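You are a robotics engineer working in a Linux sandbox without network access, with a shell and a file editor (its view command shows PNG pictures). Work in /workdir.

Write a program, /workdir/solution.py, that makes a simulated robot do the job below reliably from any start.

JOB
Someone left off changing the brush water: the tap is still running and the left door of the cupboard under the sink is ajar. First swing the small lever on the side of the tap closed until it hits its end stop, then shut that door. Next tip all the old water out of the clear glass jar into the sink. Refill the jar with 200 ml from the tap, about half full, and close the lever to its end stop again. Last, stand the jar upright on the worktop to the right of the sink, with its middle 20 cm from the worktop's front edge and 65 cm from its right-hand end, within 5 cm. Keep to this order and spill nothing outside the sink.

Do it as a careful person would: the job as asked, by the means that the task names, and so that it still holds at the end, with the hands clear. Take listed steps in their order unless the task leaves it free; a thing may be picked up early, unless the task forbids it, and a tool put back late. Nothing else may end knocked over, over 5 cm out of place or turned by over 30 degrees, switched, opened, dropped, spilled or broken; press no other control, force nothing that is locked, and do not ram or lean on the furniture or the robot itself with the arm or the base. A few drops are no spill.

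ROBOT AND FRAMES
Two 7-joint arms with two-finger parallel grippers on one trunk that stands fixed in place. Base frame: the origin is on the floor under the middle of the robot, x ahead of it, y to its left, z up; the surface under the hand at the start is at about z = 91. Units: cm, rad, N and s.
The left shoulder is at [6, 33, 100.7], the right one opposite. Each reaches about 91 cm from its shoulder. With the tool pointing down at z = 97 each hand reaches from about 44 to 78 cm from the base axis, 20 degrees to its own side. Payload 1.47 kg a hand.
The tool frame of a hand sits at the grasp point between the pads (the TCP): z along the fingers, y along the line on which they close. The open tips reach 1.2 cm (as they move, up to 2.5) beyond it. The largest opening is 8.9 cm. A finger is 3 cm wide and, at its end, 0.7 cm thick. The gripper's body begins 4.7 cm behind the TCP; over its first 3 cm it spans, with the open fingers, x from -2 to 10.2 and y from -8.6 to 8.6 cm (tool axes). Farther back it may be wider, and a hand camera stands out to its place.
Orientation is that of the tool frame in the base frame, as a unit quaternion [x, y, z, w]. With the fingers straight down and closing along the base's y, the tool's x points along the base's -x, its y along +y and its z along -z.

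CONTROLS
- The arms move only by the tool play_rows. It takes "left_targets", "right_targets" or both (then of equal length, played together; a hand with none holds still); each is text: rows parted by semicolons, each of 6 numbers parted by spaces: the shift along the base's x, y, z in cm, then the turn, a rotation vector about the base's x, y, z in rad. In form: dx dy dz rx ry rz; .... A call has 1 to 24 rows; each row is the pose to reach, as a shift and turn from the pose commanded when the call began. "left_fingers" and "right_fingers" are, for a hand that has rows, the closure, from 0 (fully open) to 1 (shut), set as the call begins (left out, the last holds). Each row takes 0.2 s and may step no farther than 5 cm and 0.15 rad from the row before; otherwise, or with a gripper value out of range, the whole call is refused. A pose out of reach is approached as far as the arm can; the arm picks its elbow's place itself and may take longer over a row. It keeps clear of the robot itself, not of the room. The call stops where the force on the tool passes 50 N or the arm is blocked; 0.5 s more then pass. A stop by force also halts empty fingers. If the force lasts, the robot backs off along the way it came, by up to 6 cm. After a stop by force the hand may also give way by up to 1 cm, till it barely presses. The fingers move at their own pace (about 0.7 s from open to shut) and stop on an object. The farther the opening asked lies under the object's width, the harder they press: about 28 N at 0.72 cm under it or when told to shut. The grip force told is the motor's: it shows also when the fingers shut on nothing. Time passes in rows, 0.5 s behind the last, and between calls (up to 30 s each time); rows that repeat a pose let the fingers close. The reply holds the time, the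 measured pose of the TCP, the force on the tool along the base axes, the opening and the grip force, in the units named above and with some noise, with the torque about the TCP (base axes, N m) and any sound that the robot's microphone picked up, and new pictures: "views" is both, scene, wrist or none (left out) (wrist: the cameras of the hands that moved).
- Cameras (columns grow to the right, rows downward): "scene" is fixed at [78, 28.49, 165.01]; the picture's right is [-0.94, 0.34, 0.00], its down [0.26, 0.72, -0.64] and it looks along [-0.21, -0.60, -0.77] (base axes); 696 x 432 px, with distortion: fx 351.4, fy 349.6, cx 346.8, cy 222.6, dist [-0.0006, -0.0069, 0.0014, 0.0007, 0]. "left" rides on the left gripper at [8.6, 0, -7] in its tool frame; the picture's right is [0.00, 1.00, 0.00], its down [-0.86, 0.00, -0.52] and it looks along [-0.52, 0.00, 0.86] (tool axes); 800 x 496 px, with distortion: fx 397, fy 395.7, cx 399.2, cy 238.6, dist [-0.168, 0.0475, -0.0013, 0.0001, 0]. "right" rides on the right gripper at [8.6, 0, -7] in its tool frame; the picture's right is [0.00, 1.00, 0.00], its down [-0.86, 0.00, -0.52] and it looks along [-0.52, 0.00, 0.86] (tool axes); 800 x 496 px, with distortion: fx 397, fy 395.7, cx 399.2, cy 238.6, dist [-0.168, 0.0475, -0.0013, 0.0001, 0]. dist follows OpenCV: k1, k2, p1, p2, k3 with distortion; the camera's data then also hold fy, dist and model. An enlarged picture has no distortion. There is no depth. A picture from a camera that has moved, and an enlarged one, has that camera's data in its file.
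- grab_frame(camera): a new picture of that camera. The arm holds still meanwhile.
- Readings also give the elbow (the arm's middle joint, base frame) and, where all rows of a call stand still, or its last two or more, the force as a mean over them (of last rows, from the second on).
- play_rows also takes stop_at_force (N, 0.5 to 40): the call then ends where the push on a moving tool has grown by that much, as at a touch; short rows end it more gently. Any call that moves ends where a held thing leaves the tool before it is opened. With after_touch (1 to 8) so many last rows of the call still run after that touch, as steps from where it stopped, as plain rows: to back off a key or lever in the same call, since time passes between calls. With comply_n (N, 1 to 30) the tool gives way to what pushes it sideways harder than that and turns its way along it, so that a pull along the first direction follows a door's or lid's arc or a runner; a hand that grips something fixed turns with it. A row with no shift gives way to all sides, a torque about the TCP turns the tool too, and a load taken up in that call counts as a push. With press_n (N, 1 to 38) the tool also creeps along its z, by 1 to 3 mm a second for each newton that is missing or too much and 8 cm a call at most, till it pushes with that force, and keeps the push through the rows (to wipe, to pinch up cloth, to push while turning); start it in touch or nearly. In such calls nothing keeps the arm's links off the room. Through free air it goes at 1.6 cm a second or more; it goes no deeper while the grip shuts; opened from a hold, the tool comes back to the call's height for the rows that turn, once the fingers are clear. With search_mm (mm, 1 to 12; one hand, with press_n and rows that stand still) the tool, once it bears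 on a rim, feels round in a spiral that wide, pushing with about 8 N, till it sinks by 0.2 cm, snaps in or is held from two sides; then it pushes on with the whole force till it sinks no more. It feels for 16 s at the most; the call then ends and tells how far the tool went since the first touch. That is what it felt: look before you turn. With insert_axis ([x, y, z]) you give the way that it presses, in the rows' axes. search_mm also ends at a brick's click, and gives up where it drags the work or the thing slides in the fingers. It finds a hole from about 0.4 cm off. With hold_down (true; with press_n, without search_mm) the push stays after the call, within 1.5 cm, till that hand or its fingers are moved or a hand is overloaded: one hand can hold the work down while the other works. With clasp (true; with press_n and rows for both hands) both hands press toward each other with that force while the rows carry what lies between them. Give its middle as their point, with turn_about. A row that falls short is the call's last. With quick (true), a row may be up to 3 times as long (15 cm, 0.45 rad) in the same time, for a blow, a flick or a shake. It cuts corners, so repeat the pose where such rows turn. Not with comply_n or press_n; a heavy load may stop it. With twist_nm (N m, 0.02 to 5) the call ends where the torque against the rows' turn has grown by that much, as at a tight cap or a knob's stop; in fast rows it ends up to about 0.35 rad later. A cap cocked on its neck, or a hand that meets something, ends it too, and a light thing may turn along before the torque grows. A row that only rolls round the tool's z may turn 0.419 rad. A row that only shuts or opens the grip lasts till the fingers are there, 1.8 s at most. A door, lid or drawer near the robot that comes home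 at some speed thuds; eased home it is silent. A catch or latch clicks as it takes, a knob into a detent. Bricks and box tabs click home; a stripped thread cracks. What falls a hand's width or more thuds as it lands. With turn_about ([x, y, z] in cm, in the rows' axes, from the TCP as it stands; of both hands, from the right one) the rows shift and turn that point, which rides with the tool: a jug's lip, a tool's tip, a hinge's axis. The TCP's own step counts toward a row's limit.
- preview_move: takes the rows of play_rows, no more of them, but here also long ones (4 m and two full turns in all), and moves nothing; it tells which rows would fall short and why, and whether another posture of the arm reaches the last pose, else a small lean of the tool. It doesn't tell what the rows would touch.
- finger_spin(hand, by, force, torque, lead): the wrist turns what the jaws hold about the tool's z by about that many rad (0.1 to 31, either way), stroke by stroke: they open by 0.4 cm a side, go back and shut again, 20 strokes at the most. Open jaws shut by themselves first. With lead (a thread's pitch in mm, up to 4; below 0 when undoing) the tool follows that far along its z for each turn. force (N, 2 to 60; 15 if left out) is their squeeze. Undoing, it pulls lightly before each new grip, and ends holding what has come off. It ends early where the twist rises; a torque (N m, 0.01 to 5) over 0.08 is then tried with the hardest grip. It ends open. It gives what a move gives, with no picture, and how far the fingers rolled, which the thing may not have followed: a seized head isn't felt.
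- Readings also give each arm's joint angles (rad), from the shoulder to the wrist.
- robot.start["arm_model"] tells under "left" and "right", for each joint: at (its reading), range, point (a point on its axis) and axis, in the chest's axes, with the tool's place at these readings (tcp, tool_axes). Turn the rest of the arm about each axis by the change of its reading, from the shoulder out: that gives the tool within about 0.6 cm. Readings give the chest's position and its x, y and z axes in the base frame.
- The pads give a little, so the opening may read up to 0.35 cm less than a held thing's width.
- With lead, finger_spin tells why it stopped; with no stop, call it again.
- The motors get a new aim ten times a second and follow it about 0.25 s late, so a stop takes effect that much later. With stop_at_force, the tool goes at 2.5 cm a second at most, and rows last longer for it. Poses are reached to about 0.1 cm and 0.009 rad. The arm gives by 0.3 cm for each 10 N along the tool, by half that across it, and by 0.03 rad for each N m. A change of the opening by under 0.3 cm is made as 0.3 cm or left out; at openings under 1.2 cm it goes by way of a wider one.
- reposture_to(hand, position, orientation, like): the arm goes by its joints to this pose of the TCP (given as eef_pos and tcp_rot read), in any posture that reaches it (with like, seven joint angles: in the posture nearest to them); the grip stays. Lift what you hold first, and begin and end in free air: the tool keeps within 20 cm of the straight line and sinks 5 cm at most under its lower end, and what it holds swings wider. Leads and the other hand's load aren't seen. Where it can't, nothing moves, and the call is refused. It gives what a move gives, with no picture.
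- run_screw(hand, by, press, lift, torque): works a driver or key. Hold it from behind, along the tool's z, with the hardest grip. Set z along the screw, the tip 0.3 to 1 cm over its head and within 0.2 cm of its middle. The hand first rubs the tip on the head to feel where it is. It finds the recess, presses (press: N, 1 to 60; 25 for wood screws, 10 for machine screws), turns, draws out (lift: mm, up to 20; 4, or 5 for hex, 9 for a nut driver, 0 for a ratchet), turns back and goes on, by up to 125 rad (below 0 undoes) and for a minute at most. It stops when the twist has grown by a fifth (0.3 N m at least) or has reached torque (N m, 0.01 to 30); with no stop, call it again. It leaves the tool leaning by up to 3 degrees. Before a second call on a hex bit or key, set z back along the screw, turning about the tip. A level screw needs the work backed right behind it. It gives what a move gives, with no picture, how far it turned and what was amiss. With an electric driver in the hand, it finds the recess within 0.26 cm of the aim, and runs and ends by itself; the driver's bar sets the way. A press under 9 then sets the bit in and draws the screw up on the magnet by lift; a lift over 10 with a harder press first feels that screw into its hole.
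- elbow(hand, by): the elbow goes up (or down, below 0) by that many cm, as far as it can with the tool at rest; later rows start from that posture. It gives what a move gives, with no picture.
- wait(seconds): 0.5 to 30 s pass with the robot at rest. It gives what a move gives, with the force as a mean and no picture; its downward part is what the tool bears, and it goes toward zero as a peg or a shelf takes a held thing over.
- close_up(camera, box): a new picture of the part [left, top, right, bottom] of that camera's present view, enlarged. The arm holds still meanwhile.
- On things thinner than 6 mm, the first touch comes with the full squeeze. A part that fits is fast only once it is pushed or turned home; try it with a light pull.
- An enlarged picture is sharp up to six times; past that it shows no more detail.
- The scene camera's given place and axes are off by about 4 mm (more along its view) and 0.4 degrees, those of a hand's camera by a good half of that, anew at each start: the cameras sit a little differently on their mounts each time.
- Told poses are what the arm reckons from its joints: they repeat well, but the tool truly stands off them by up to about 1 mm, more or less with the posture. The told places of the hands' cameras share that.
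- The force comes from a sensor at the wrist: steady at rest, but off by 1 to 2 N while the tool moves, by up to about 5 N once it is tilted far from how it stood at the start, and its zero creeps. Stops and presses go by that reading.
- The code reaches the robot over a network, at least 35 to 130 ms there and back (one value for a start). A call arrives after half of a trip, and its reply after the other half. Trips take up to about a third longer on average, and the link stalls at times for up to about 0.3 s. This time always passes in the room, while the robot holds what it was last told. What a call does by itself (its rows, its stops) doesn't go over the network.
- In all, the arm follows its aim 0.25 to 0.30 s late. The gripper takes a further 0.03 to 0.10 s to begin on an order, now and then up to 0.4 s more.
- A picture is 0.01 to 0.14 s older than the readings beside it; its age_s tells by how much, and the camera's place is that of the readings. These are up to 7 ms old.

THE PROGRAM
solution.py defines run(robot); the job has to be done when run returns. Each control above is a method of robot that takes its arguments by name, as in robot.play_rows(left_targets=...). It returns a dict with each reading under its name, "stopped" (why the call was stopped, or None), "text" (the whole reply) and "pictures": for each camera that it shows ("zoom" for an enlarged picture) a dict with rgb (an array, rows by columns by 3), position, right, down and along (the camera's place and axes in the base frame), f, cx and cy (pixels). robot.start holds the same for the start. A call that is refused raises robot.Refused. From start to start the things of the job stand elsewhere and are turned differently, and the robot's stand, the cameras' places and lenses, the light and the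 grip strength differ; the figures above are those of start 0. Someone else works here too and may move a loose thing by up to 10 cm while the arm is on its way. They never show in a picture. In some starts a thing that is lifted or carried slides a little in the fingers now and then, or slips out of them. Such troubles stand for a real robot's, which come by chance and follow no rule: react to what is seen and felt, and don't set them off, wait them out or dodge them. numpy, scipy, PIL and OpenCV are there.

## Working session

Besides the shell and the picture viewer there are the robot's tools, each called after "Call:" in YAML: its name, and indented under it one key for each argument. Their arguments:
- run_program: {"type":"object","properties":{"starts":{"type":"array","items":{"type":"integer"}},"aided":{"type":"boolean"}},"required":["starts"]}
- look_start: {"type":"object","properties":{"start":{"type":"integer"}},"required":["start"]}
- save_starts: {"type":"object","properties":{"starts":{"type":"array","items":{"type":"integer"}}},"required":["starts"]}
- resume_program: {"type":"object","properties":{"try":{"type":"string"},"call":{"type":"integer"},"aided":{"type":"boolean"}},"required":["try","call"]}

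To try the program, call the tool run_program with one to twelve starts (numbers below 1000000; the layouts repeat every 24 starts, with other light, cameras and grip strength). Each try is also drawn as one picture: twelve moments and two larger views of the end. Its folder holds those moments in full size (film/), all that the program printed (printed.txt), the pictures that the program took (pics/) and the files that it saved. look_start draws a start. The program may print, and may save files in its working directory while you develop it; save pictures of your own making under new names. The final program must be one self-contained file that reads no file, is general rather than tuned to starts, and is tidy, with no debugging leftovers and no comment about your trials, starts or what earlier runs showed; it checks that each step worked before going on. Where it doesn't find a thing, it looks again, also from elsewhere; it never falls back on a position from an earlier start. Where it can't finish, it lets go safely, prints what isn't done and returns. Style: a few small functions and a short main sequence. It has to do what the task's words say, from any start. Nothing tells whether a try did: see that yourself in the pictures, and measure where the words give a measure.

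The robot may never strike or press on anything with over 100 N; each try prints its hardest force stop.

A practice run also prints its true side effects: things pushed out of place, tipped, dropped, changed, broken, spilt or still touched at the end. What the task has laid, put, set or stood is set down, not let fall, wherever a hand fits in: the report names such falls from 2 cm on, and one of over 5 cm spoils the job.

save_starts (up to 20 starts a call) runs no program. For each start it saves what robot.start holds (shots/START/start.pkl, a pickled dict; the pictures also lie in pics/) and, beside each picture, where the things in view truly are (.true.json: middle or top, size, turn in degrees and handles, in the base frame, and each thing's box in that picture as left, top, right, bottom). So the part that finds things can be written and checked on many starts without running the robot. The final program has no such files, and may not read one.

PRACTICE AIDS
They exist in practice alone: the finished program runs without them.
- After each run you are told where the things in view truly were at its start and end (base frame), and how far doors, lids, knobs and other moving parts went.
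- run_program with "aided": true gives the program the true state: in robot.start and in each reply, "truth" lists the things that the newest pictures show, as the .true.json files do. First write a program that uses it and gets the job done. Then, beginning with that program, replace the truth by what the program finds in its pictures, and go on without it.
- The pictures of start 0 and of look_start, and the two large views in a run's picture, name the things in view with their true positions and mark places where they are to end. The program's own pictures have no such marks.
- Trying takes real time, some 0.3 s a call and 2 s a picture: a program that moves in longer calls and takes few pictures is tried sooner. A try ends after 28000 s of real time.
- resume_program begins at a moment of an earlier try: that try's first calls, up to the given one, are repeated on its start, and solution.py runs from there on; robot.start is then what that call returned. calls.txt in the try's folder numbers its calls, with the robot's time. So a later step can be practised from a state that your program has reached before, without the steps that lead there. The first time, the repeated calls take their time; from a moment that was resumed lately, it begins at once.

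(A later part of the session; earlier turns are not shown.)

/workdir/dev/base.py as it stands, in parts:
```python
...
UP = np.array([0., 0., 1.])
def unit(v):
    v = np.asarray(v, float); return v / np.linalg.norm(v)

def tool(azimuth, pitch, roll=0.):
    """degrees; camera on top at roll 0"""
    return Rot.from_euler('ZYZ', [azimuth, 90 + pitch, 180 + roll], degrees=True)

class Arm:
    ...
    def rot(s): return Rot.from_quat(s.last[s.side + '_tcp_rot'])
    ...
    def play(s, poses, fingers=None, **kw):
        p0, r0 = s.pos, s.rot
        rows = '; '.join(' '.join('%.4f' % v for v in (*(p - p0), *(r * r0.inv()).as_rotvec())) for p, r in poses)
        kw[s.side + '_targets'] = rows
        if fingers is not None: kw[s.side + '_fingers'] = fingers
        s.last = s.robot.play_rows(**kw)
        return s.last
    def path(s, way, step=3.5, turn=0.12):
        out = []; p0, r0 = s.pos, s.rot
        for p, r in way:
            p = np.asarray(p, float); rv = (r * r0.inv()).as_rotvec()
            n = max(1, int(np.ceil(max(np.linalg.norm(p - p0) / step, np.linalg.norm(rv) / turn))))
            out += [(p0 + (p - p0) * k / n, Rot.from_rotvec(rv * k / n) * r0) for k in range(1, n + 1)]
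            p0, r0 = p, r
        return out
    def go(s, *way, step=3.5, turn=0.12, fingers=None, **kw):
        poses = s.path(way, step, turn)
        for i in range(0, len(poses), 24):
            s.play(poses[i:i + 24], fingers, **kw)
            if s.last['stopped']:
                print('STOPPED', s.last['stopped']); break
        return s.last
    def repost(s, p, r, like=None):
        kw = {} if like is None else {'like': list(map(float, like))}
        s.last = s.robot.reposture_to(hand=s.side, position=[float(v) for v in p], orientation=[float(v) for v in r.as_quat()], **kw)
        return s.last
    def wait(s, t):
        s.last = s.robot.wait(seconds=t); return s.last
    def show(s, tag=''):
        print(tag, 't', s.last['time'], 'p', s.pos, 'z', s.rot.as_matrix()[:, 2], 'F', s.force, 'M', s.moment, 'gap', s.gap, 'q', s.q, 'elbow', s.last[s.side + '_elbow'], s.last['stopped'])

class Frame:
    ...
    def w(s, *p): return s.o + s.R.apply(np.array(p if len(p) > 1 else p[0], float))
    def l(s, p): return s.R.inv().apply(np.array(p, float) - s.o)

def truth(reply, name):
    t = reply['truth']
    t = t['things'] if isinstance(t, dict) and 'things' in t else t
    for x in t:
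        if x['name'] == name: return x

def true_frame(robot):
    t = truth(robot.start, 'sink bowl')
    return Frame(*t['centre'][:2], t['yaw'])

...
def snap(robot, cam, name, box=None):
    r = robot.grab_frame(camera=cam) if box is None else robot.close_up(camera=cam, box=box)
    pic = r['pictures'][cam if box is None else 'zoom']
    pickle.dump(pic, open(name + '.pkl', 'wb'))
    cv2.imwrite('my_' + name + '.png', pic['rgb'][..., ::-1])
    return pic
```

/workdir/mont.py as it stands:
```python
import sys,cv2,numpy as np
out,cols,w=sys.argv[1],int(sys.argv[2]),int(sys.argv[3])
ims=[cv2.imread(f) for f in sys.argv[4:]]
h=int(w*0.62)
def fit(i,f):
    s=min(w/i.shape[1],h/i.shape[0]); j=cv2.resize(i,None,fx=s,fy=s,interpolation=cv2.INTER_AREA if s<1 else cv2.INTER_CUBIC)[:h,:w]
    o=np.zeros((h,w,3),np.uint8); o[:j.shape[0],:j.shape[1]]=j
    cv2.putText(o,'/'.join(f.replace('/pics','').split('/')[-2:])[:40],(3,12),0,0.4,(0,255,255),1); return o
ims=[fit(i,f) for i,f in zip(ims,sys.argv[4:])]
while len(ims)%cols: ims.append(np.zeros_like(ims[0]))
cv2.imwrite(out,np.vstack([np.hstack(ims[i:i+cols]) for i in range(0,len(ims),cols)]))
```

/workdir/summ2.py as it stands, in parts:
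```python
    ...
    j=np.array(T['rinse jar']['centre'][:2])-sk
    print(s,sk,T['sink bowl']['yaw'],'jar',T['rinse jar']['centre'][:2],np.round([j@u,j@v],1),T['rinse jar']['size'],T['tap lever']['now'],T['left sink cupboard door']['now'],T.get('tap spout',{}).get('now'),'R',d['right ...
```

View /workdir/dbg/m.png

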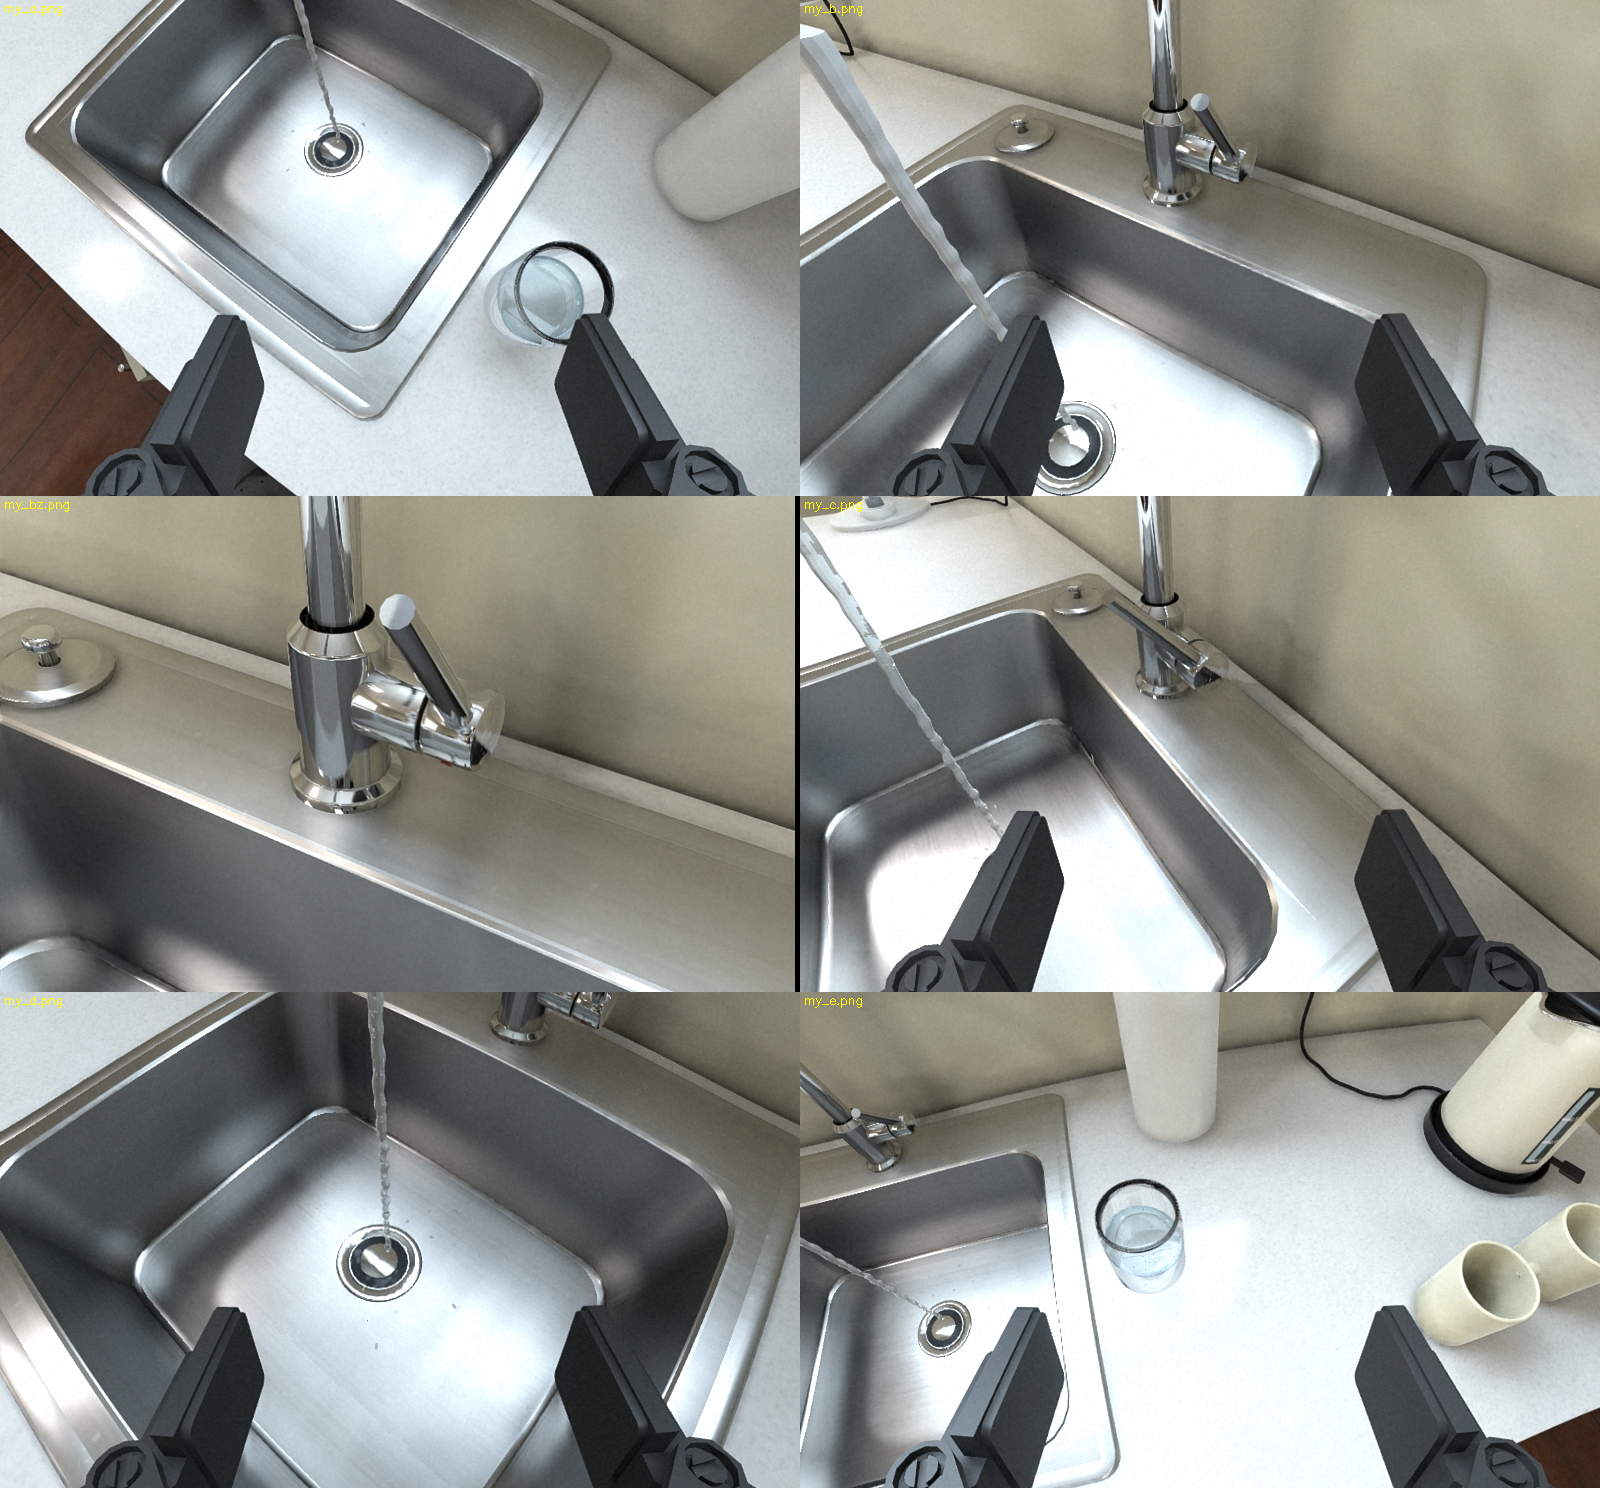

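```bash
cd /workdir; cat > dev/vis.py <<'E'
import numpy as np, cv2, json, pickle
from base import *
def project(pic, P):
    d = np.asarray(P, float) - pic['position']
    z = d @ pic['along']; zz = np.maximum(z, 1e-3)
    x, y = d @ pic['right'] / zz, d @ pic['down'] / zz
    k1, k2, p1, p2, k3 = pic.get('dist', np.zeros(5))
    r2 = x * x + y * y; s = 1 + r2 * (k1 + r2 * (k2 + r2 * k3))
    u = pic['cx'] + pic['f'] * (x * s + 2 * p1 * x * y + p2 * (r2 + 2 * x * x))
    v = pic['cy'] + pic.get('fy', pic['f']) * (y * s + p1 * (r2 + 2 * y * y) + 2 * p2 * x * y)
    return np.where(((z > 1) & (r2 < 3))[..., None], np.stack([u, v], -1), -1e3)
def ray(pic, u, v):
    K = np.array([[pic['f'], 0, pic['cx']], [0, pic.get('fy', pic['f']), pic['cy']], [0, 0, 1.]])
    x, y = cv2.undistortPointsIter(np.array([[[u, v]]], float), K, np.array(pic.get('dist', np.zeros(5)), float), None, None, (3, 50, 1e-9))[0, 0]
    return unit(pic['along'] + x * pic['right'] + y * pic['down'])
def tri(obs):
    A = np.zeros((3, 3)); b = np.zeros(3)
    for pic, u, v in obs:
        d = ray(pic, u, v); M = np.eye(3) - np.outer(d, d); A += M; b += M @ pic['position']
    P = np.linalg.solve(A, b)
    return P, [np.round(project(p, P) - (u, v), 1) for p, u, v in obs]
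def onz(pic, u, v, z):
    d = ray(pic, u, v); return pic['position'] + d * (z - pic['position'][2]) / d[2]
def ortho(pic, F, ur, vr, z, s):
    U, V = np.meshgrid(np.arange(ur[0], ur[1], 1 / s), np.arange(vr[1], vr[0], -1 / s))
    P = F.o + U[..., None] * F.U + V[..., None] * F.V + np.array([0, 0, z])
    m = project(pic, P).astype(np.float32)
    return cv2.remap(pic['rgb'], m[..., 0], m[..., 1], cv2.INTER_LINEAR)
def load(path):
    if path.endswith('.pkl'): return pickle.load(open(path, 'rb'))
    d = {k: (np.array(v, float) if isinstance(v, list) else v) for k, v in json.load(open(path[:-4] + '.json')).items()}
    d['rgb'] = cv2.imread(path)[..., ::-1].copy(); return d
E
cd dev; python3 -c "
from vis import *
F=Frame(73.7,-38.4,-135)
p={k:load('../runs/003_start0/%s.pkl'%k) for k in ['a','b','bz','c','d','e']}
print({k:v for k,v in p['bz'].items() if k!='rgb'},p['bz']['rgb'].shape)
P,r=tri([(p['a'],333,150),(p['b'],268,445),(p['d'],379,1262-992),(p['e'],944-800,1328-992)]); print('drain',F.l(P),r)
P,r=tri([(p['b'],400,102),(p['e'],56,1113-992),(p['c'],310,602-496)]); print('lever end',F.l(P),r)
P,r=tri([(p['a'],337,138),(p['d'],387,1249-992),(p['e'],141,1318-992)]); print('stream',F.l(P),r)
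ims=[]
for k in 'ae':
    o=ortho(p[k],F,(-35,45),(-35,33),91,10)[...,::-1].copy()
    for u in range(-30,45,10): cv2.line(o,((u+35)*10,0),((u+35)*10,12),(0,0,255)); cv2.putText(o,str(u),((u+35)*10,24),0,.4,(0,0,255))
    for v in range(-30,33,10): cv2.line(o,(0,(33-v)*10),(12,(33-v)*10),(0,0,255)); cv2.putText(o,str(v),(14,(33-v)*10),0,.4,(0,0,255))
    ims.append(o)
cv2.imwrite('../dbg/a.png',np.hstack(ims))
"
```

```text
{'position': array([ 62.34, -49.99, 114.02]), 'right': array([-0.26, -0.97, -0.  ]), 'down': array([-0.7 ,  0.19, -0.69]), 'along': array([ 0.67, -0.18, -0.72]), 'f': 748.6, 'cx': 398.3, 'cy': 379.3, 'age_s': 0.029} (499, 800, 3)
drain [ 0.22  2.6  74.47] [array([0. , 0.7]), array([-0.4,  0. ]), array([-1.3, -0.1]), array([ 0.5, -1.2])]
lever end [  6.43  16.89 104.01] [array([-3.2,  1.6]), array([ 2.7, -0.2]), array([-0.5, -3.8])]
stream [-0.05  4.18 75.08] [array([0.4, 2.2]), array([-1.6, -1.3]), array([-0.2, -1.6])]
```

View /workdir/dbg/a.png

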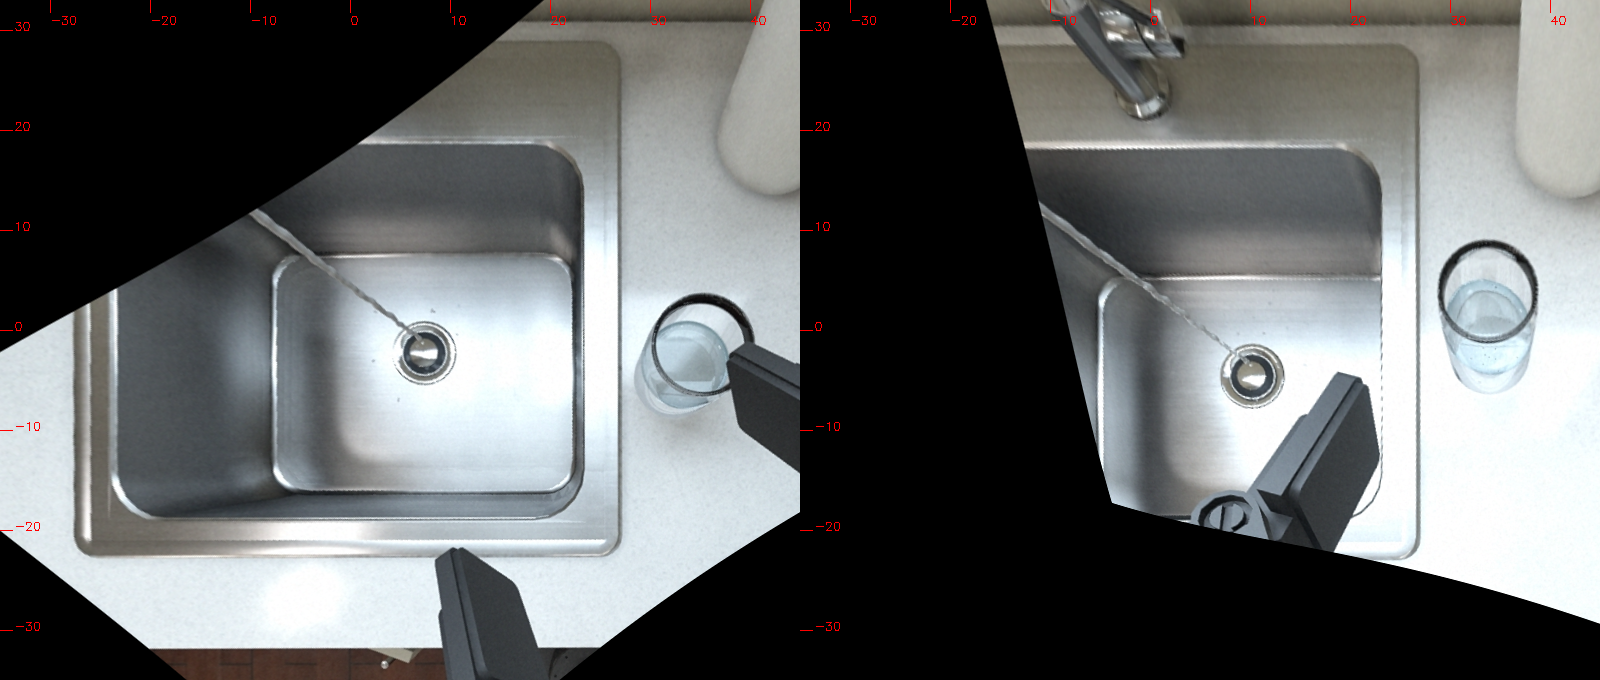

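```bash
cd /workdir; cat > dev/e2.py <<'E'
def lever_pose(F, ang, r=8.5, pitch=20, tip=1.0):
    a = np.radians(ang)
    rod = F.R.apply([0, -np.sin(a), np.cos(a)])
    p = F.w(6.4, 23.3, 96.2) + r * rod
    h = F.w(6.4, 23.3, 96.2) - [6, -33, 0]
    z = tool(np.degrees(np.arctan2(h[1], h[0])) - 3, pitch).as_matrix()[:, 2]
    y = unit(np.cross(z, rod))
    return p - tip * z, Rot.from_matrix(np.c_[np.cross(y, z), y, z])

def lev(robot):
    r = robot.grab_frame(camera='scene')
    return truth(r, 'tap lever')['now'], truth(r, 'left sink cupboard door')['now']

def run(robot):
    F = true_frame(robot)
    R, L = Arm(robot, 'right'), Arm(robot, 'left')
    R.repost(F.w(25,-15,118), tool(-10,45), like=[-.14,-.76,-.16,2.42,0,.7,-.1]); R.show('look')
    p, r = lever_pose(F, 40)
    z = r.as_matrix()[:, 2]
    R.go((p - 14 * z + 3 * UP, r), (p - 7 * z, r), fingers=0.6); R.show('pre')
    snap(robot,'right','a')
    R.go((p, r), step=1.5, stop_at_force=5); R.show('at')
    snap(robot,'right','b')
    R.play([(p, r)] * 4, fingers=1.0); R.show('grip'); print(R.last['right_grasp_force'], lev(robot))
    snap(robot,'right','c')
    for a in (35, 30, 20, 10, 5, 2, 0, -2, -4):
        R.go(lever_pose(F, a), step=0.5, stop_at_force=15); R.show(a); print(lev(robot), R.last.get('sound'))
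        if a in (20,10,5): snap(robot,'right','l%d'%a)
        if R.last['stopped']: break
    print(R.last['text'])
    R.play([(R.pos, R.rot)] * 3, fingers=0.6); R.show('open'); print(lev(robot))
    p, r = lever_pose(F, 0)
    R.go((p - 8 * z, r)); snap(robot,'right','d'); print(lev(robot))
    R.go((F.w(25,-15,118), tool(-10,45)))
    # door
    L.repost(F.w(-22,-55,100), tool(-45,50), like=[.5,-.2,0,2,0,.8,0]); L.show('door look')
    snap(robot,'left','e'); snap(robot,'scene','e_s')
    L.go((F.w(-22,-55,76), tool(-45,25)), fingers=1.0); L.show('door low')
    snap(robot,'left','f'); snap(robot,'scene','f_s')
E
cat dev/base.py dev/e2.py > solution.py; cd dev; python3 -c "
from base import *; from kin import *
for sx,sy in [(73.7,-38.4),(80.8,-31.3)]:
    F=Frame(sx,sy,-135)
    for name,p,az,pi,ro in [('look',F.w(-22,-55,100),-45,50,0),('low',F.w(-22,-55,76),-45,25,0),('low',F.w(-18,-50,70),-45,25,0),('end',F.w(-18,-32,70),-45,25,0)]:
        q,e=ik('left',p,tool(az,pi,ro),np.array([.5,-.2,0,2,0,.8,0]))
        print(name,p,q,round(e,2),fk('left',q)[2][[3,4]].ravel())
"
```

```text
look [ 50.37  16.05 100.  ] [ 0.87 -0.4  -0.55  2.56  0.34  0.32 -0.78] 0.0 [  3.42  40.36 129.42  32.44  26.37 115.45]
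low [50.37 16.05 76.  ] [-0.1   0.9   0.09  2.5  -0.73 -1.27 -0.25] 0.0 [ 32.14  35.17 114.77  31.04  32.75  79.75]
low [51.07  9.68 70.  ] [ 0.12  1.12  0.09  2.3  -0.53 -1.33 -0.24] 0.0 [ 34.4   29.   108.67  31.78  26.43  73.74]
end [63.8  -3.04 70.  ] [ 0.29  1.23  0.15  1.73 -0.42 -0.91 -0.06] 0.0 [ 33.87  23.72 105.49  45.38  14.69  73.56]
look [ 57.47  23.15 100.  ] [ 0.47 -0.14 -0.37  2.3   0.78  0.55 -1.29] 0.0 [  7.51  34.36 130.39  39.94  30.34 117.55]
low [57.47 23.15 76.  ] [-0.33  0.94  0.09  2.22 -1.04 -1.08 -0.05] 0.0 [ 31.4   41.27 113.82  39.1   40.94  79.56]
low [58.17 16.78 70.  ] [-0.17  1.14  0.12  2.1  -0.83 -1.12 -0.16] 0.0 [ 34.47  37.2  108.28  39.26  33.97  73.64]
end [70.9   4.06 70.  ] [ 0.01  1.33  0.26  1.5  -0.77 -0.73  0.03] 0.0 [ 35.64  31.23 102.75  52.97  22.29  73.55]
```

Call:
run_program:
  starts: [1]
  aided: true

```text
start 1: the program ran to its end; ended at 35 s after 41 calls; force stops 0; side effects: none; picture: runs/004_start1/film.png
truly, at the start (base frame, cm): tap lever middle [92.2, -51.1, 97.7], turned to 40.0 degrees (shut 0.0, open 40.0); left sink cupboard door middle [72.4, 8.5, 44.3], turned to 20.0 degrees (shut 0.0, open 94.0); rinse jar middle [34.6, -54.0, 96.2], turned -53.0 degrees; sink bowl middle [80.8, -31.3, 75.2], turned -135.0 degrees; right worktop top [32.8, -78.4, 91.0], turned -135.0 degrees; mug middle [22.6, -65.1, 95.7], turned -135.0 degrees; kitchen roll middle [64.4, -74.3, 102.5], turned 135.0 degrees
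truly, at the end (base frame, cm): tap lever middle [93.0, -52.0, 98.2], turned to 2.1 degrees (shut 0.0, open 40.0); left sink cupboard door middle [72.4, 8.5, 44.3], turned to 20.0 degrees (shut 0.0, open 94.0); rinse jar middle [34.6, -54.1, 96.2], turned -52.0 degrees; sink bowl middle [80.8, -31.3, 75.2], turned -135.0 degrees; tap spout middle [91.8, -42.3, 118.2], turned to -0.0 degrees (shut 0.0, open 60.0); kitchen roll middle [64.4, -74.3, 102.5], turned 135.0 degrees
truly, parts that move: tap lever turns from 0 (shut) to 40 (open) degrees: 40 at the start, 2.1 to 40 on the way, 2.1 at the end; left sink cupboard door turns from 0 (shut) to 94 (open) degrees: 20 at the start, 20 to 20 on the way, 20 at the end; tap spout turns from 0 (shut) to 60 (open) degrees: 0 at the start, 0 to 0 on the way, -0 at the end
.8, 110.49] None
(7.3, 20.0) None
0 t 19.9 p [ 91.95 -51.84 105.24] z [ 0.91 -0.25 -0.33] F [-1.6 12.   4.6] M [0.8  0.11 0.3 ] gap 1.12 q [-0.48  1.1   0.53  0.78 -1.37  0.19  0.94] elbow [32.1, -43.81, 109.99] None
(4.9, 20.0) None
-2 t 20.7 p [ 92.07 -51.96 105.29] z [ 0.91 -0.25 -0.34] F [-0.8 13.7  6. ] M [0.91 0.1  0.34] gap 1.12 q [-0.49  1.11  0.55  0.77 -1.34  0.21  0.9 ] elbow [32.2, -43.81, 109.69] None
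(3.6, 20.0) None
STOPPED stopped in row 2 (right hand): the arm was blocked (forearm on something outside); the commanded pose is now the measured one
-4 t 21.8 p [ 92.2  -52.12 105.29] z [ 0.91 -0.25 -0.34] F [-3.1  0.4 -3.4] M [ 0.58 -0.1   0.14] gap 1.12 q [-0.48  1.12  0.55  0.75 -1.33  0.2   0.91] elbow [32.4, -43.71, 109.41] stopped in row 2 (right hand): the arm was blocked (forearm on something outside); the commanded pose is now the measured one
(2.1, 20.0) None
time: 21.8
left_eef_pos: [39.07, -0.01, 116.03]
left_tcp_rot: [0.001, 1.0, 0.0, 0.0]
left_force: [0.2, -0.3, 0.3]
left_moment: [0.04, 0.02, 0.0]
left_finger_gap: 8.89
left_grasp_force: 0.0
left_joint angles: [0.677, 0.019, 0.108, 1.461, -0.002, 1.662, -2.358]
left_elbow: [10.09, 28.89, 129.9]
right_eef_pos: [92.2, -52.12, 105.29]
right_tcp_rot: [0.808, -0.123, 0.572, 0.067]
right_force: [-3.1, 0.4, -3.4]
right_moment: [0.58, -0.1, 0.14]
right_finger_gap: 1.12
right_grasp_force: 24.1
right_joint angles: [-0.48, 1.122, 0.545, 0.75, -1.326, 0.201, 0.908]
right_elbow: [32.4, -43.71, 109.41]
right joints allow a turn about the tool's z of: [3.491, -3.84]
the right forearm leant on something, up to 54 N
chest position: [-0.03, 0.05, 100.7]
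chest axes: [[1.0, -0.0001, 0.0003], [0.0001, 1.0, -0.0005], [-0.0003, 0.0005, 1.0]]
hardest press of base, trunk or arm so far: 53 N
stops so far: 1
stopped in row 2 (right hand): the arm was blocked (forearm on something outside); the commanded pose is now the measured one
open t 24.1 p [ 92.16 -52.14 105.44] z [ 0.91 -0.25 -0.33] F [-0.8 -0.7  1.2] M [0.1  0.11 0.13] gap 3.57 q [-0.48  1.11  0.54  0.76 -1.33  0.2   0.92] elbow [32.28, -43.72, 109.48] None
(2.1, 20.0)
(2.1, 20.0)
door look t 32.1 p [57.43 23.18 99.98] z [ 0.45 -0.45 -0.77] F [ 0.6 -0.2  0.6] M [ 0.08  0.12 -0.02] gap 8.89 q [ 1.03 -0.23 -0.9   2.32  0.58  0.47 -1.15] elbow [7.79, 38.0, 130.0] None
door low t 34.4 p [57.47 23.12 76.  ] z [ 0.64 -0.64 -0.42] F [ 0.7 -0.2  0. ] M [ 0.02  0.03 -0.04] gap 0.0 q [ 0.82  0.76 -0.86  2.39  2.35  1.36 -2.58] elbow [24.4, 19.1, 119.51] None
```

```bash
cd /workdir/runs/004_start1; head -18 printed.txt | cut -c1-210; ls film;  python3 ../../mont.py ../../dbg/m.png 3 640 my_a.png my_c.png my_l20.png my_l10.png my_l5.png my_d.png $(ls pics/*scene.png | tail -3 | head -1) my_e.png my_f.png my_e_s.png my_f_s.png $(ls pics/*scene.png | tail -5 | head -1)
```

```text
look t 3.8 p [ 52.52 -38.36 118.  ] z [ 0.7  -0.12 -0.71] F [-0.4 -0.7  0.8] M [0.1  0.02 0.08] gap 8.89 q [-0.14 -0.56  0.03  2.3  -0.06  0.62  0.1 ] elbow [-4.91, -31.3, 128.3] None
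pre t 6.7 p [ 81.62 -46.36 105.4 ] z [ 0.9  -0.25 -0.34] F [-0.7 -0.9  0.2] M [ 0.06 -0.01  0.15] gap 3.57 q [-0.51  0.57  0.35  1.44 -2.09  0.14  1.4 ] elbow [24.28, -41.14, 122.7] None
at t 10.2 p [ 87.98 -48.22 103.08] z [ 0.9  -0.25 -0.34] F [-0.2 -1.1  1. ] M [0.11 0.1  0.17] gap 3.57 q [-0.45  0.85  0.32  1.11 -1.8   0.12  1.05] elbow [29.49, -42.39, 116.3] None
grip t 11.6 p [ 87.96 -48.27 103.13] z [ 0.91 -0.23 -0.35] F [ 3.3 -2.4  1.5] M [0.76 0.12 0.5 ] gap 1.15 q [-0.46  0.85  0.33  1.11 -1.74  0.1   1.  ] elbow [29.5, -42.82, 116.19] None
23.5 (40.0, 20.0)
35 t 12.7 p [ 88.05 -48.34 103.21] z [ 0.9  -0.26 -0.35] F [-10.5   1.7   0.3] M [0.28 0.38 0.2 ] gap 1.15 q [-0.45  0.85  0.33  1.11 -1.77  0.14  1.1 ] elbow [29.5, -42.5, 116.3] None
(39.0, 20.0) None
30 t 13.9 p [ 88.72 -48.91 103.8 ] z [ 0.9  -0.25 -0.35] F [-13.8   2.2  -0.3] M [0.68 0.4  0.36] gap 1.15 q [-0.47  0.89  0.37  1.06 -1.66  0.13  1.06] elbow [29.9, -43.08, 115.39] None
(32.5, 20.0) None
20 t 15.3 p [ 90.   -49.91 104.59] z [ 0.91 -0.25 -0.34] F [-10.9   2.8  -1.1] M [0.85 0.19 0.45] gap 1.15 q [-0.48  0.96  0.42  0.97 -1.56  0.14  1.05] elbow [30.59, -43.51, 113.71] None
(22.8, 20.0) None
10 t 16.6 p [ 90.92 -50.7  105.  ] z [ 0.9  -0.25 -0.34] F [-8.   5.5  0.8] M [0.73 0.31 0.34] gap 1.12 q [-0.49  1.01  0.48  0.9  -1.46  0.18  0.98] elbow [31.29, -43.71, 112.19] None
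(15.3, 20.0) None
5 t 17.8 p [ 91.42 -51.25 105.17] z [ 0.91 -0.25 -0.34] F [-3.8  7.6  1.2] M [0.6 0.2 0.3] gap 1.12 q [-0.49  1.05  0.51  0.84 -1.41  0.18  0.96] elbow [31.71, -43.81, 111.2] None
(10.4, 20.0) None
2 t 18.9 p [ 91.74 -51.56 105.24] z [ 0.9  -0.25 -0.35] F [-3.8  9.8  2.4] M [0.78 0.2  0.33] gap 1.12 q [-0.49  1.08  0.54  0.81 -1.36  0.21  0.91] elbow [31.89, -43.8, 110.49] None
(7.3, 20.0) None
0 t 19.9 p [ 91.95 -51.84 105.24] z [ 0.91 -0.25 -0.33] F [-1.6 12.   4.6] M [0.8  0.11 0.3 ] gap 1.12 q [-0.48  1.1   0.53  0.78 -1.37  0.19  0.94] elbow [32.1, -43.81, 109.99] None
00_0s.png
01_12s.png
02_13s.png
03_15s.png
04_17s.png
05_19s.png
06_20s.png
07_22s.png
08_24s.png
09_32s.png
10_32s.png
11_35s.png
```

View /workdir/dbg/m.png

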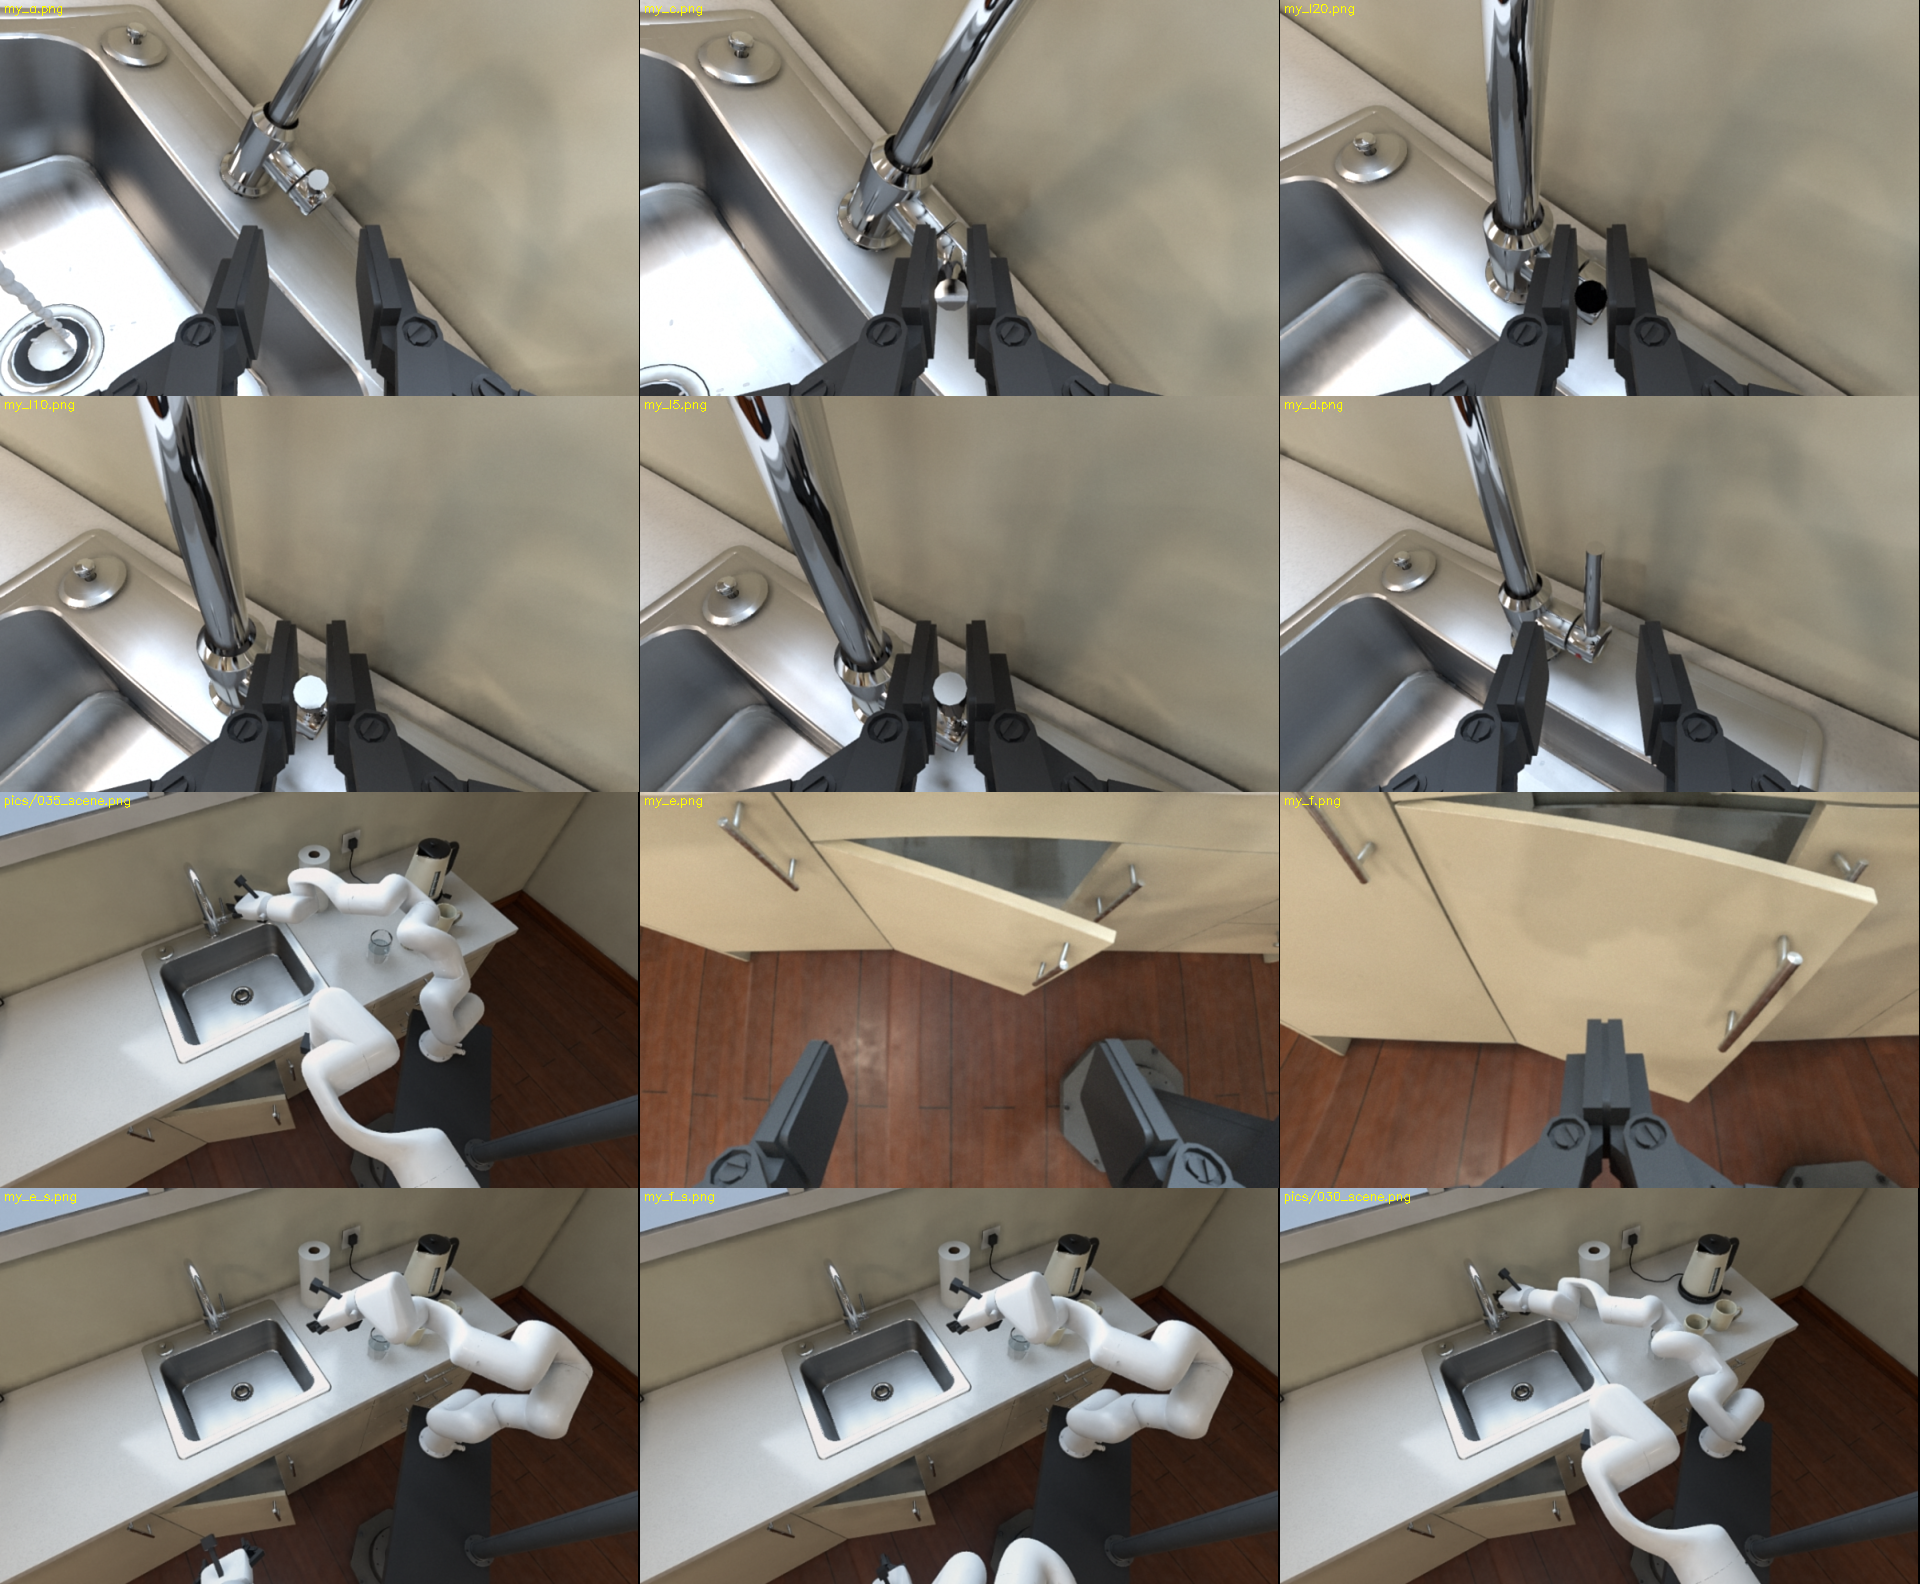

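```bash
cd /workdir/dev; python3 -c "
from vis import *
F0=Frame(73.7,-38.4,-135);F1=Frame(80.8,-31.3,-135)
def draw(pic,F,ang,sc,ub,ut):
    a=np.radians(ang); d=np.array([0,-np.sin(a),np.cos(a)])
    A=F.w(np.array([ub,23.3,96.2])+1.5*d);B=F.w(np.array([ut,23.3,96.2])+10*d)
    pa,pb=project(pic,np.array([A,B])); c=(pa+pb)/2
    M=np.array([[sc,0,250-sc*c[0]],[0,sc,250-sc*c[1]]])
    im=cv2.warpAffine(pic['rgb'][...,::-1],M,(500,500),flags=cv2.INTER_CUBIC)
    f=lambda p:tuple(np.round(M@[*p,1]).astype(int))
    cv2.line(im,f(pa),f(pb),(0,0,255),1)
    for p in (pa,pb): cv2.circle(im,f(p),3,(0,255,0),-1)
    return im
ims=[draw(load('../runs/003_start0/%s.pkl'%k),F0,40,s,5.4,6.6) for k,s in [('bz',2),('c',3),('e',5)]]+[draw(load('../runs/004_start1/%s.pkl'%k),F1,a,s,5.4,6.6) for k,a,s in [('a',40,4),('c',40,3),('d',2.1,3)]]
cv2.imwrite('../dbg/a.png',np.vstack([np.hstack(ims[:3]),np.hstack(ims[3:])]))
e,f=load('../runs/004_start1/e.pkl'),load('../runs/004_start1/f.pkl')
s=800/640
for n,a,b in [('free top front',(1114,941),(1875,904)),('free top back',(1115,931),(1875,890)),('free bottom',(1025,994),(1689,1101)),('hinge bottom',(893,948),(1517,1043)),('hinge top',(813,843),(1396,805)),('handle top',(1065,965),(1795,959))]:
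    P,r=tri([(e,(a[0]-640)*s,(a[1]-792)*s),(f,(b[0]-1280)*s,(b[1]-792)*s)]); print(n,F1.l(P),r)
"
```

```text
free top front [ -2.12 -41.73  73.13] [array([0.5, 0.4]), array([-1.2, -0.5])]
free top back [ -1.97 -40.61  73.56] [array([1.5, 1.3]), array([-3.6, -1.4])]
free bottom [ -1.73 -41.36  13.75] [array([-0.3, -0.2]), array([0.4, 0.2])]
hinge bottom [-43.36 -26.25  12.24] [array([ 0.3, -0.1]), array([-0.4,  0.1])]
hinge top [-42.14 -27.71  73.55] [array([ 0.2, -0.1]), array([-0.4,  0. ])]
handle top [ -7.71 -44.15  69.6 ] [array([0.1, 0.1]), array([-0.3, -0.2])]
```

View /workdir/dbg/a.png

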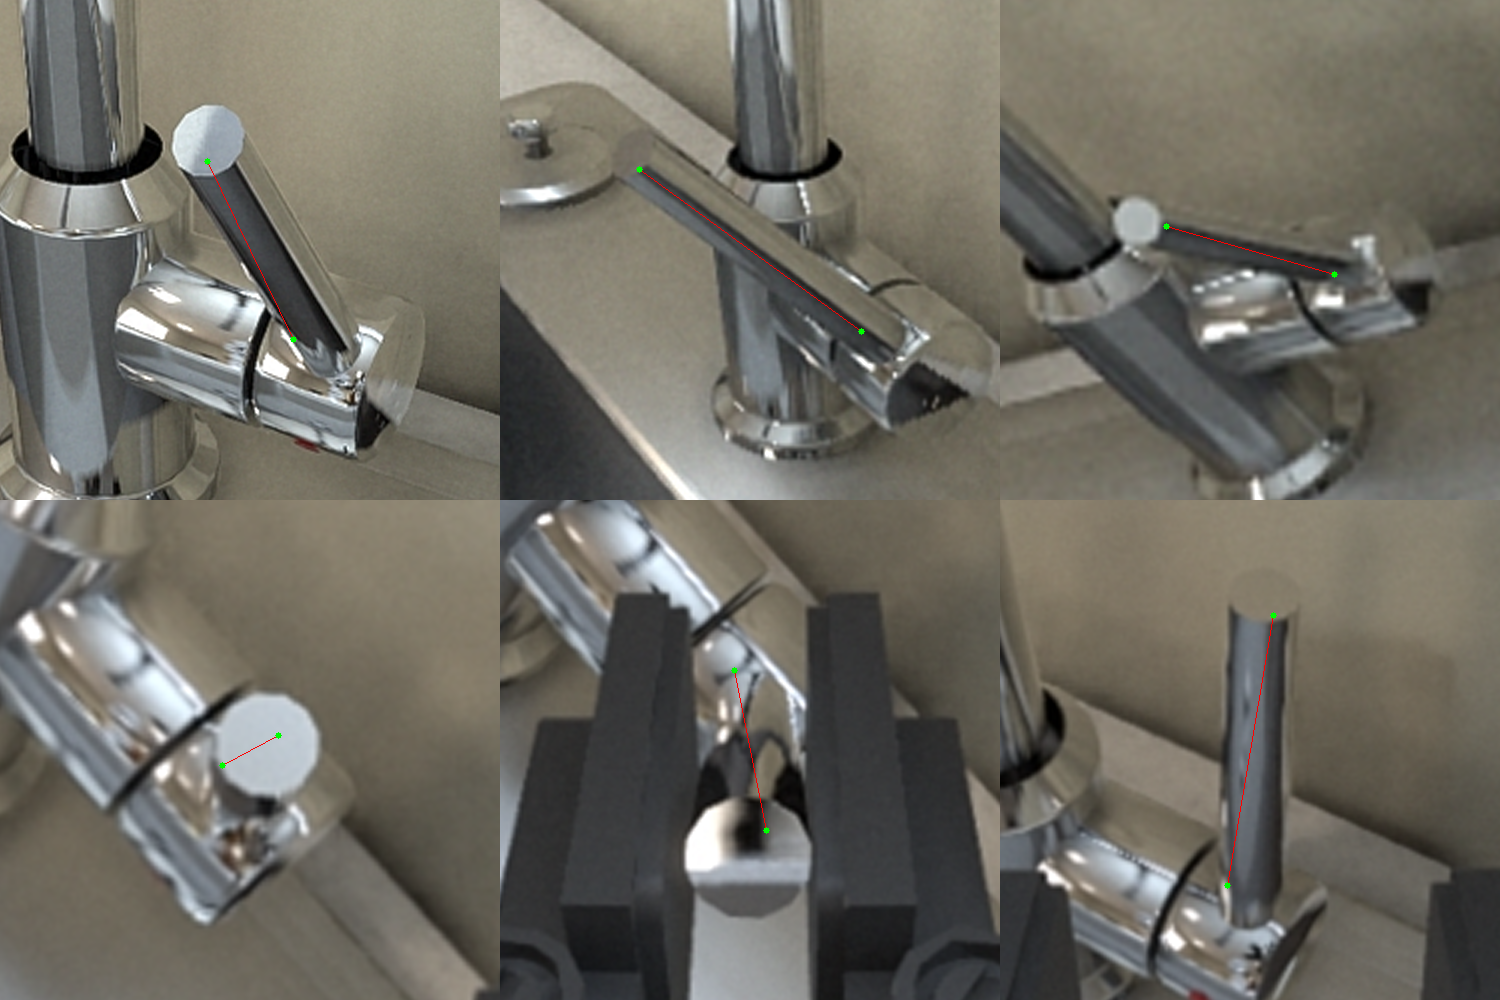

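```bash
cd /workdir; cat >> dev/base.py <<'E'

SH = {'right': np.array([6, -33, 100.7]), 'left': np.array([6, 33, 100.7])}
def radial(side, p, pitch, roll=0.):
    h = np.asarray(p) - SH[side]
    return tool(np.degrees(np.arctan2(h[1], h[0])), pitch, roll)
def at(side, p, pitch, roll=0.): return np.asarray(p, float), radial(side, p, pitch, roll)
def lev(robot):
    r = robot.grab_frame(camera='scene')
    g = lambda n: (truth(r, n) or {}).get('now')
    return g('tap lever'), g('left sink cupboard door')
def lever_pose(F, ang, r=8.6, pitch=28, tip=1.5):
    a = np.radians(ang)
    rod = F.R.apply([0, -np.sin(a), np.cos(a)])
    p = F.w(6.4, 23.3, 96.2) + r * rod
    z = radial('right', p, pitch).as_matrix()[:, 2]
    y = unit(np.cross(z, rod))
    return p - tip * z, Rot.from_matrix(np.c_[np.cross(y, z), y, z])
def closure(gap): return 1 - gap / 8.9
def weigh(R, t=2.0):
    R.wait(t); return np.array(R.last['right_mean force'])
E
cat > dev/e3.py <<'E'
def run(robot):
    F = true_frame(robot)
    R, L = Arm(robot, 'right'), Arm(robot, 'left')
    p, r = at('right', F.w(25,-15,118), 45)
    R.repost(p, r, like=[np.radians(r.as_euler('ZYZ', degrees=True)[0]),-.7,0,2.4,0,.7,0]); R.show('look')
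    p, r = lever_pose(F, 40)
    z = r.as_matrix()[:, 2]
    R.go(at('right', p - 14 * z + 2 * UP, 28), at('right', p - 7 * z, 28), fingers=0.6); R.show('pre')
    R.go((p - 7 * z, r)); R.show('rolled')
    R.go((p, r), step=1.5, stop_at_force=5); R.show('at')
    R.play([(p, r)] * 4, fingers=closure(1.1)); R.show('grip'); print(R.last['right_grasp_force'], lev(robot))
    for a in (35, 30, 20, 10, 5, 2, 0, -2, -4):
        R.go(lever_pose(F, a), step=0.5, stop_at_force=15); R.show(a); print(F.R.inv().apply(R.force), R.last['right_grasp_force'], lev(robot), R.last.get('sound'))
        if R.last['stopped']: break
    R.play([(R.pos, R.rot)] * 3, fingers=0.6); R.show('open'); print(lev(robot))
    p, r = lever_pose(F, 0)
    R.go((p - 8 * z, r)); print(lev(robot))
    R.go(at('right', F.w(25,-15,118), 45)); R.show('back')
    # door
    p, r = at('left', F.w(-22,-55,100), 50)
    L.repost(p, r, like=[-np.radians(r.as_euler('ZYZ', degrees=True)[0]),-.2,0,2.3,0,.5,0]); L.show('door look')
    def door(a):
        a = np.radians(a); d, n = np.array([np.cos(a), -np.sin(a), 0]), np.array([np.sin(a), np.cos(a), 0])
        tip = F.w(np.array([-42.5, -27.6, 68]) + 28 * d - 1.0 * n)
        r = radial('left', tip, 25)
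        return tip - 2.5 * r.as_matrix()[:, 2], r
    L.go(door(32), fingers=1.0); L.show('door low')
    for a in (22, 15, 8, 4, 2, 1, 0, -1, -2):
        L.go(door(a), step=0.5, stop_at_force=12); L.show(a); print(F.l(L.pos), lev(robot), L.last.get('sound'))
        if L.last['stopped']: break
    print(L.last['text'][-400:])
    snap(robot,'left','f'); snap(robot,'scene','f_s')
    L.go(door(25), at('left', F.w(-22,-55,100), 50)); snap(robot,'left','g')
    # reach of near jars
    for d in (25, 28, 31):
        for g in (50, 55, 60, 70):
            p, r = at('right', SH['right'] * [1,1,0] + d * F.V + 99 * UP, g)
            rows = ' '.join('%.3f' % v for v in (*(p - R.pos), *(r * R.rot.inv()).as_rotvec()))
            print(d, g, robot.preview_move(right_targets=rows)['text'])
E
cat dev/base.py dev/e3.py > solution.py
```

```text
(no output)
```

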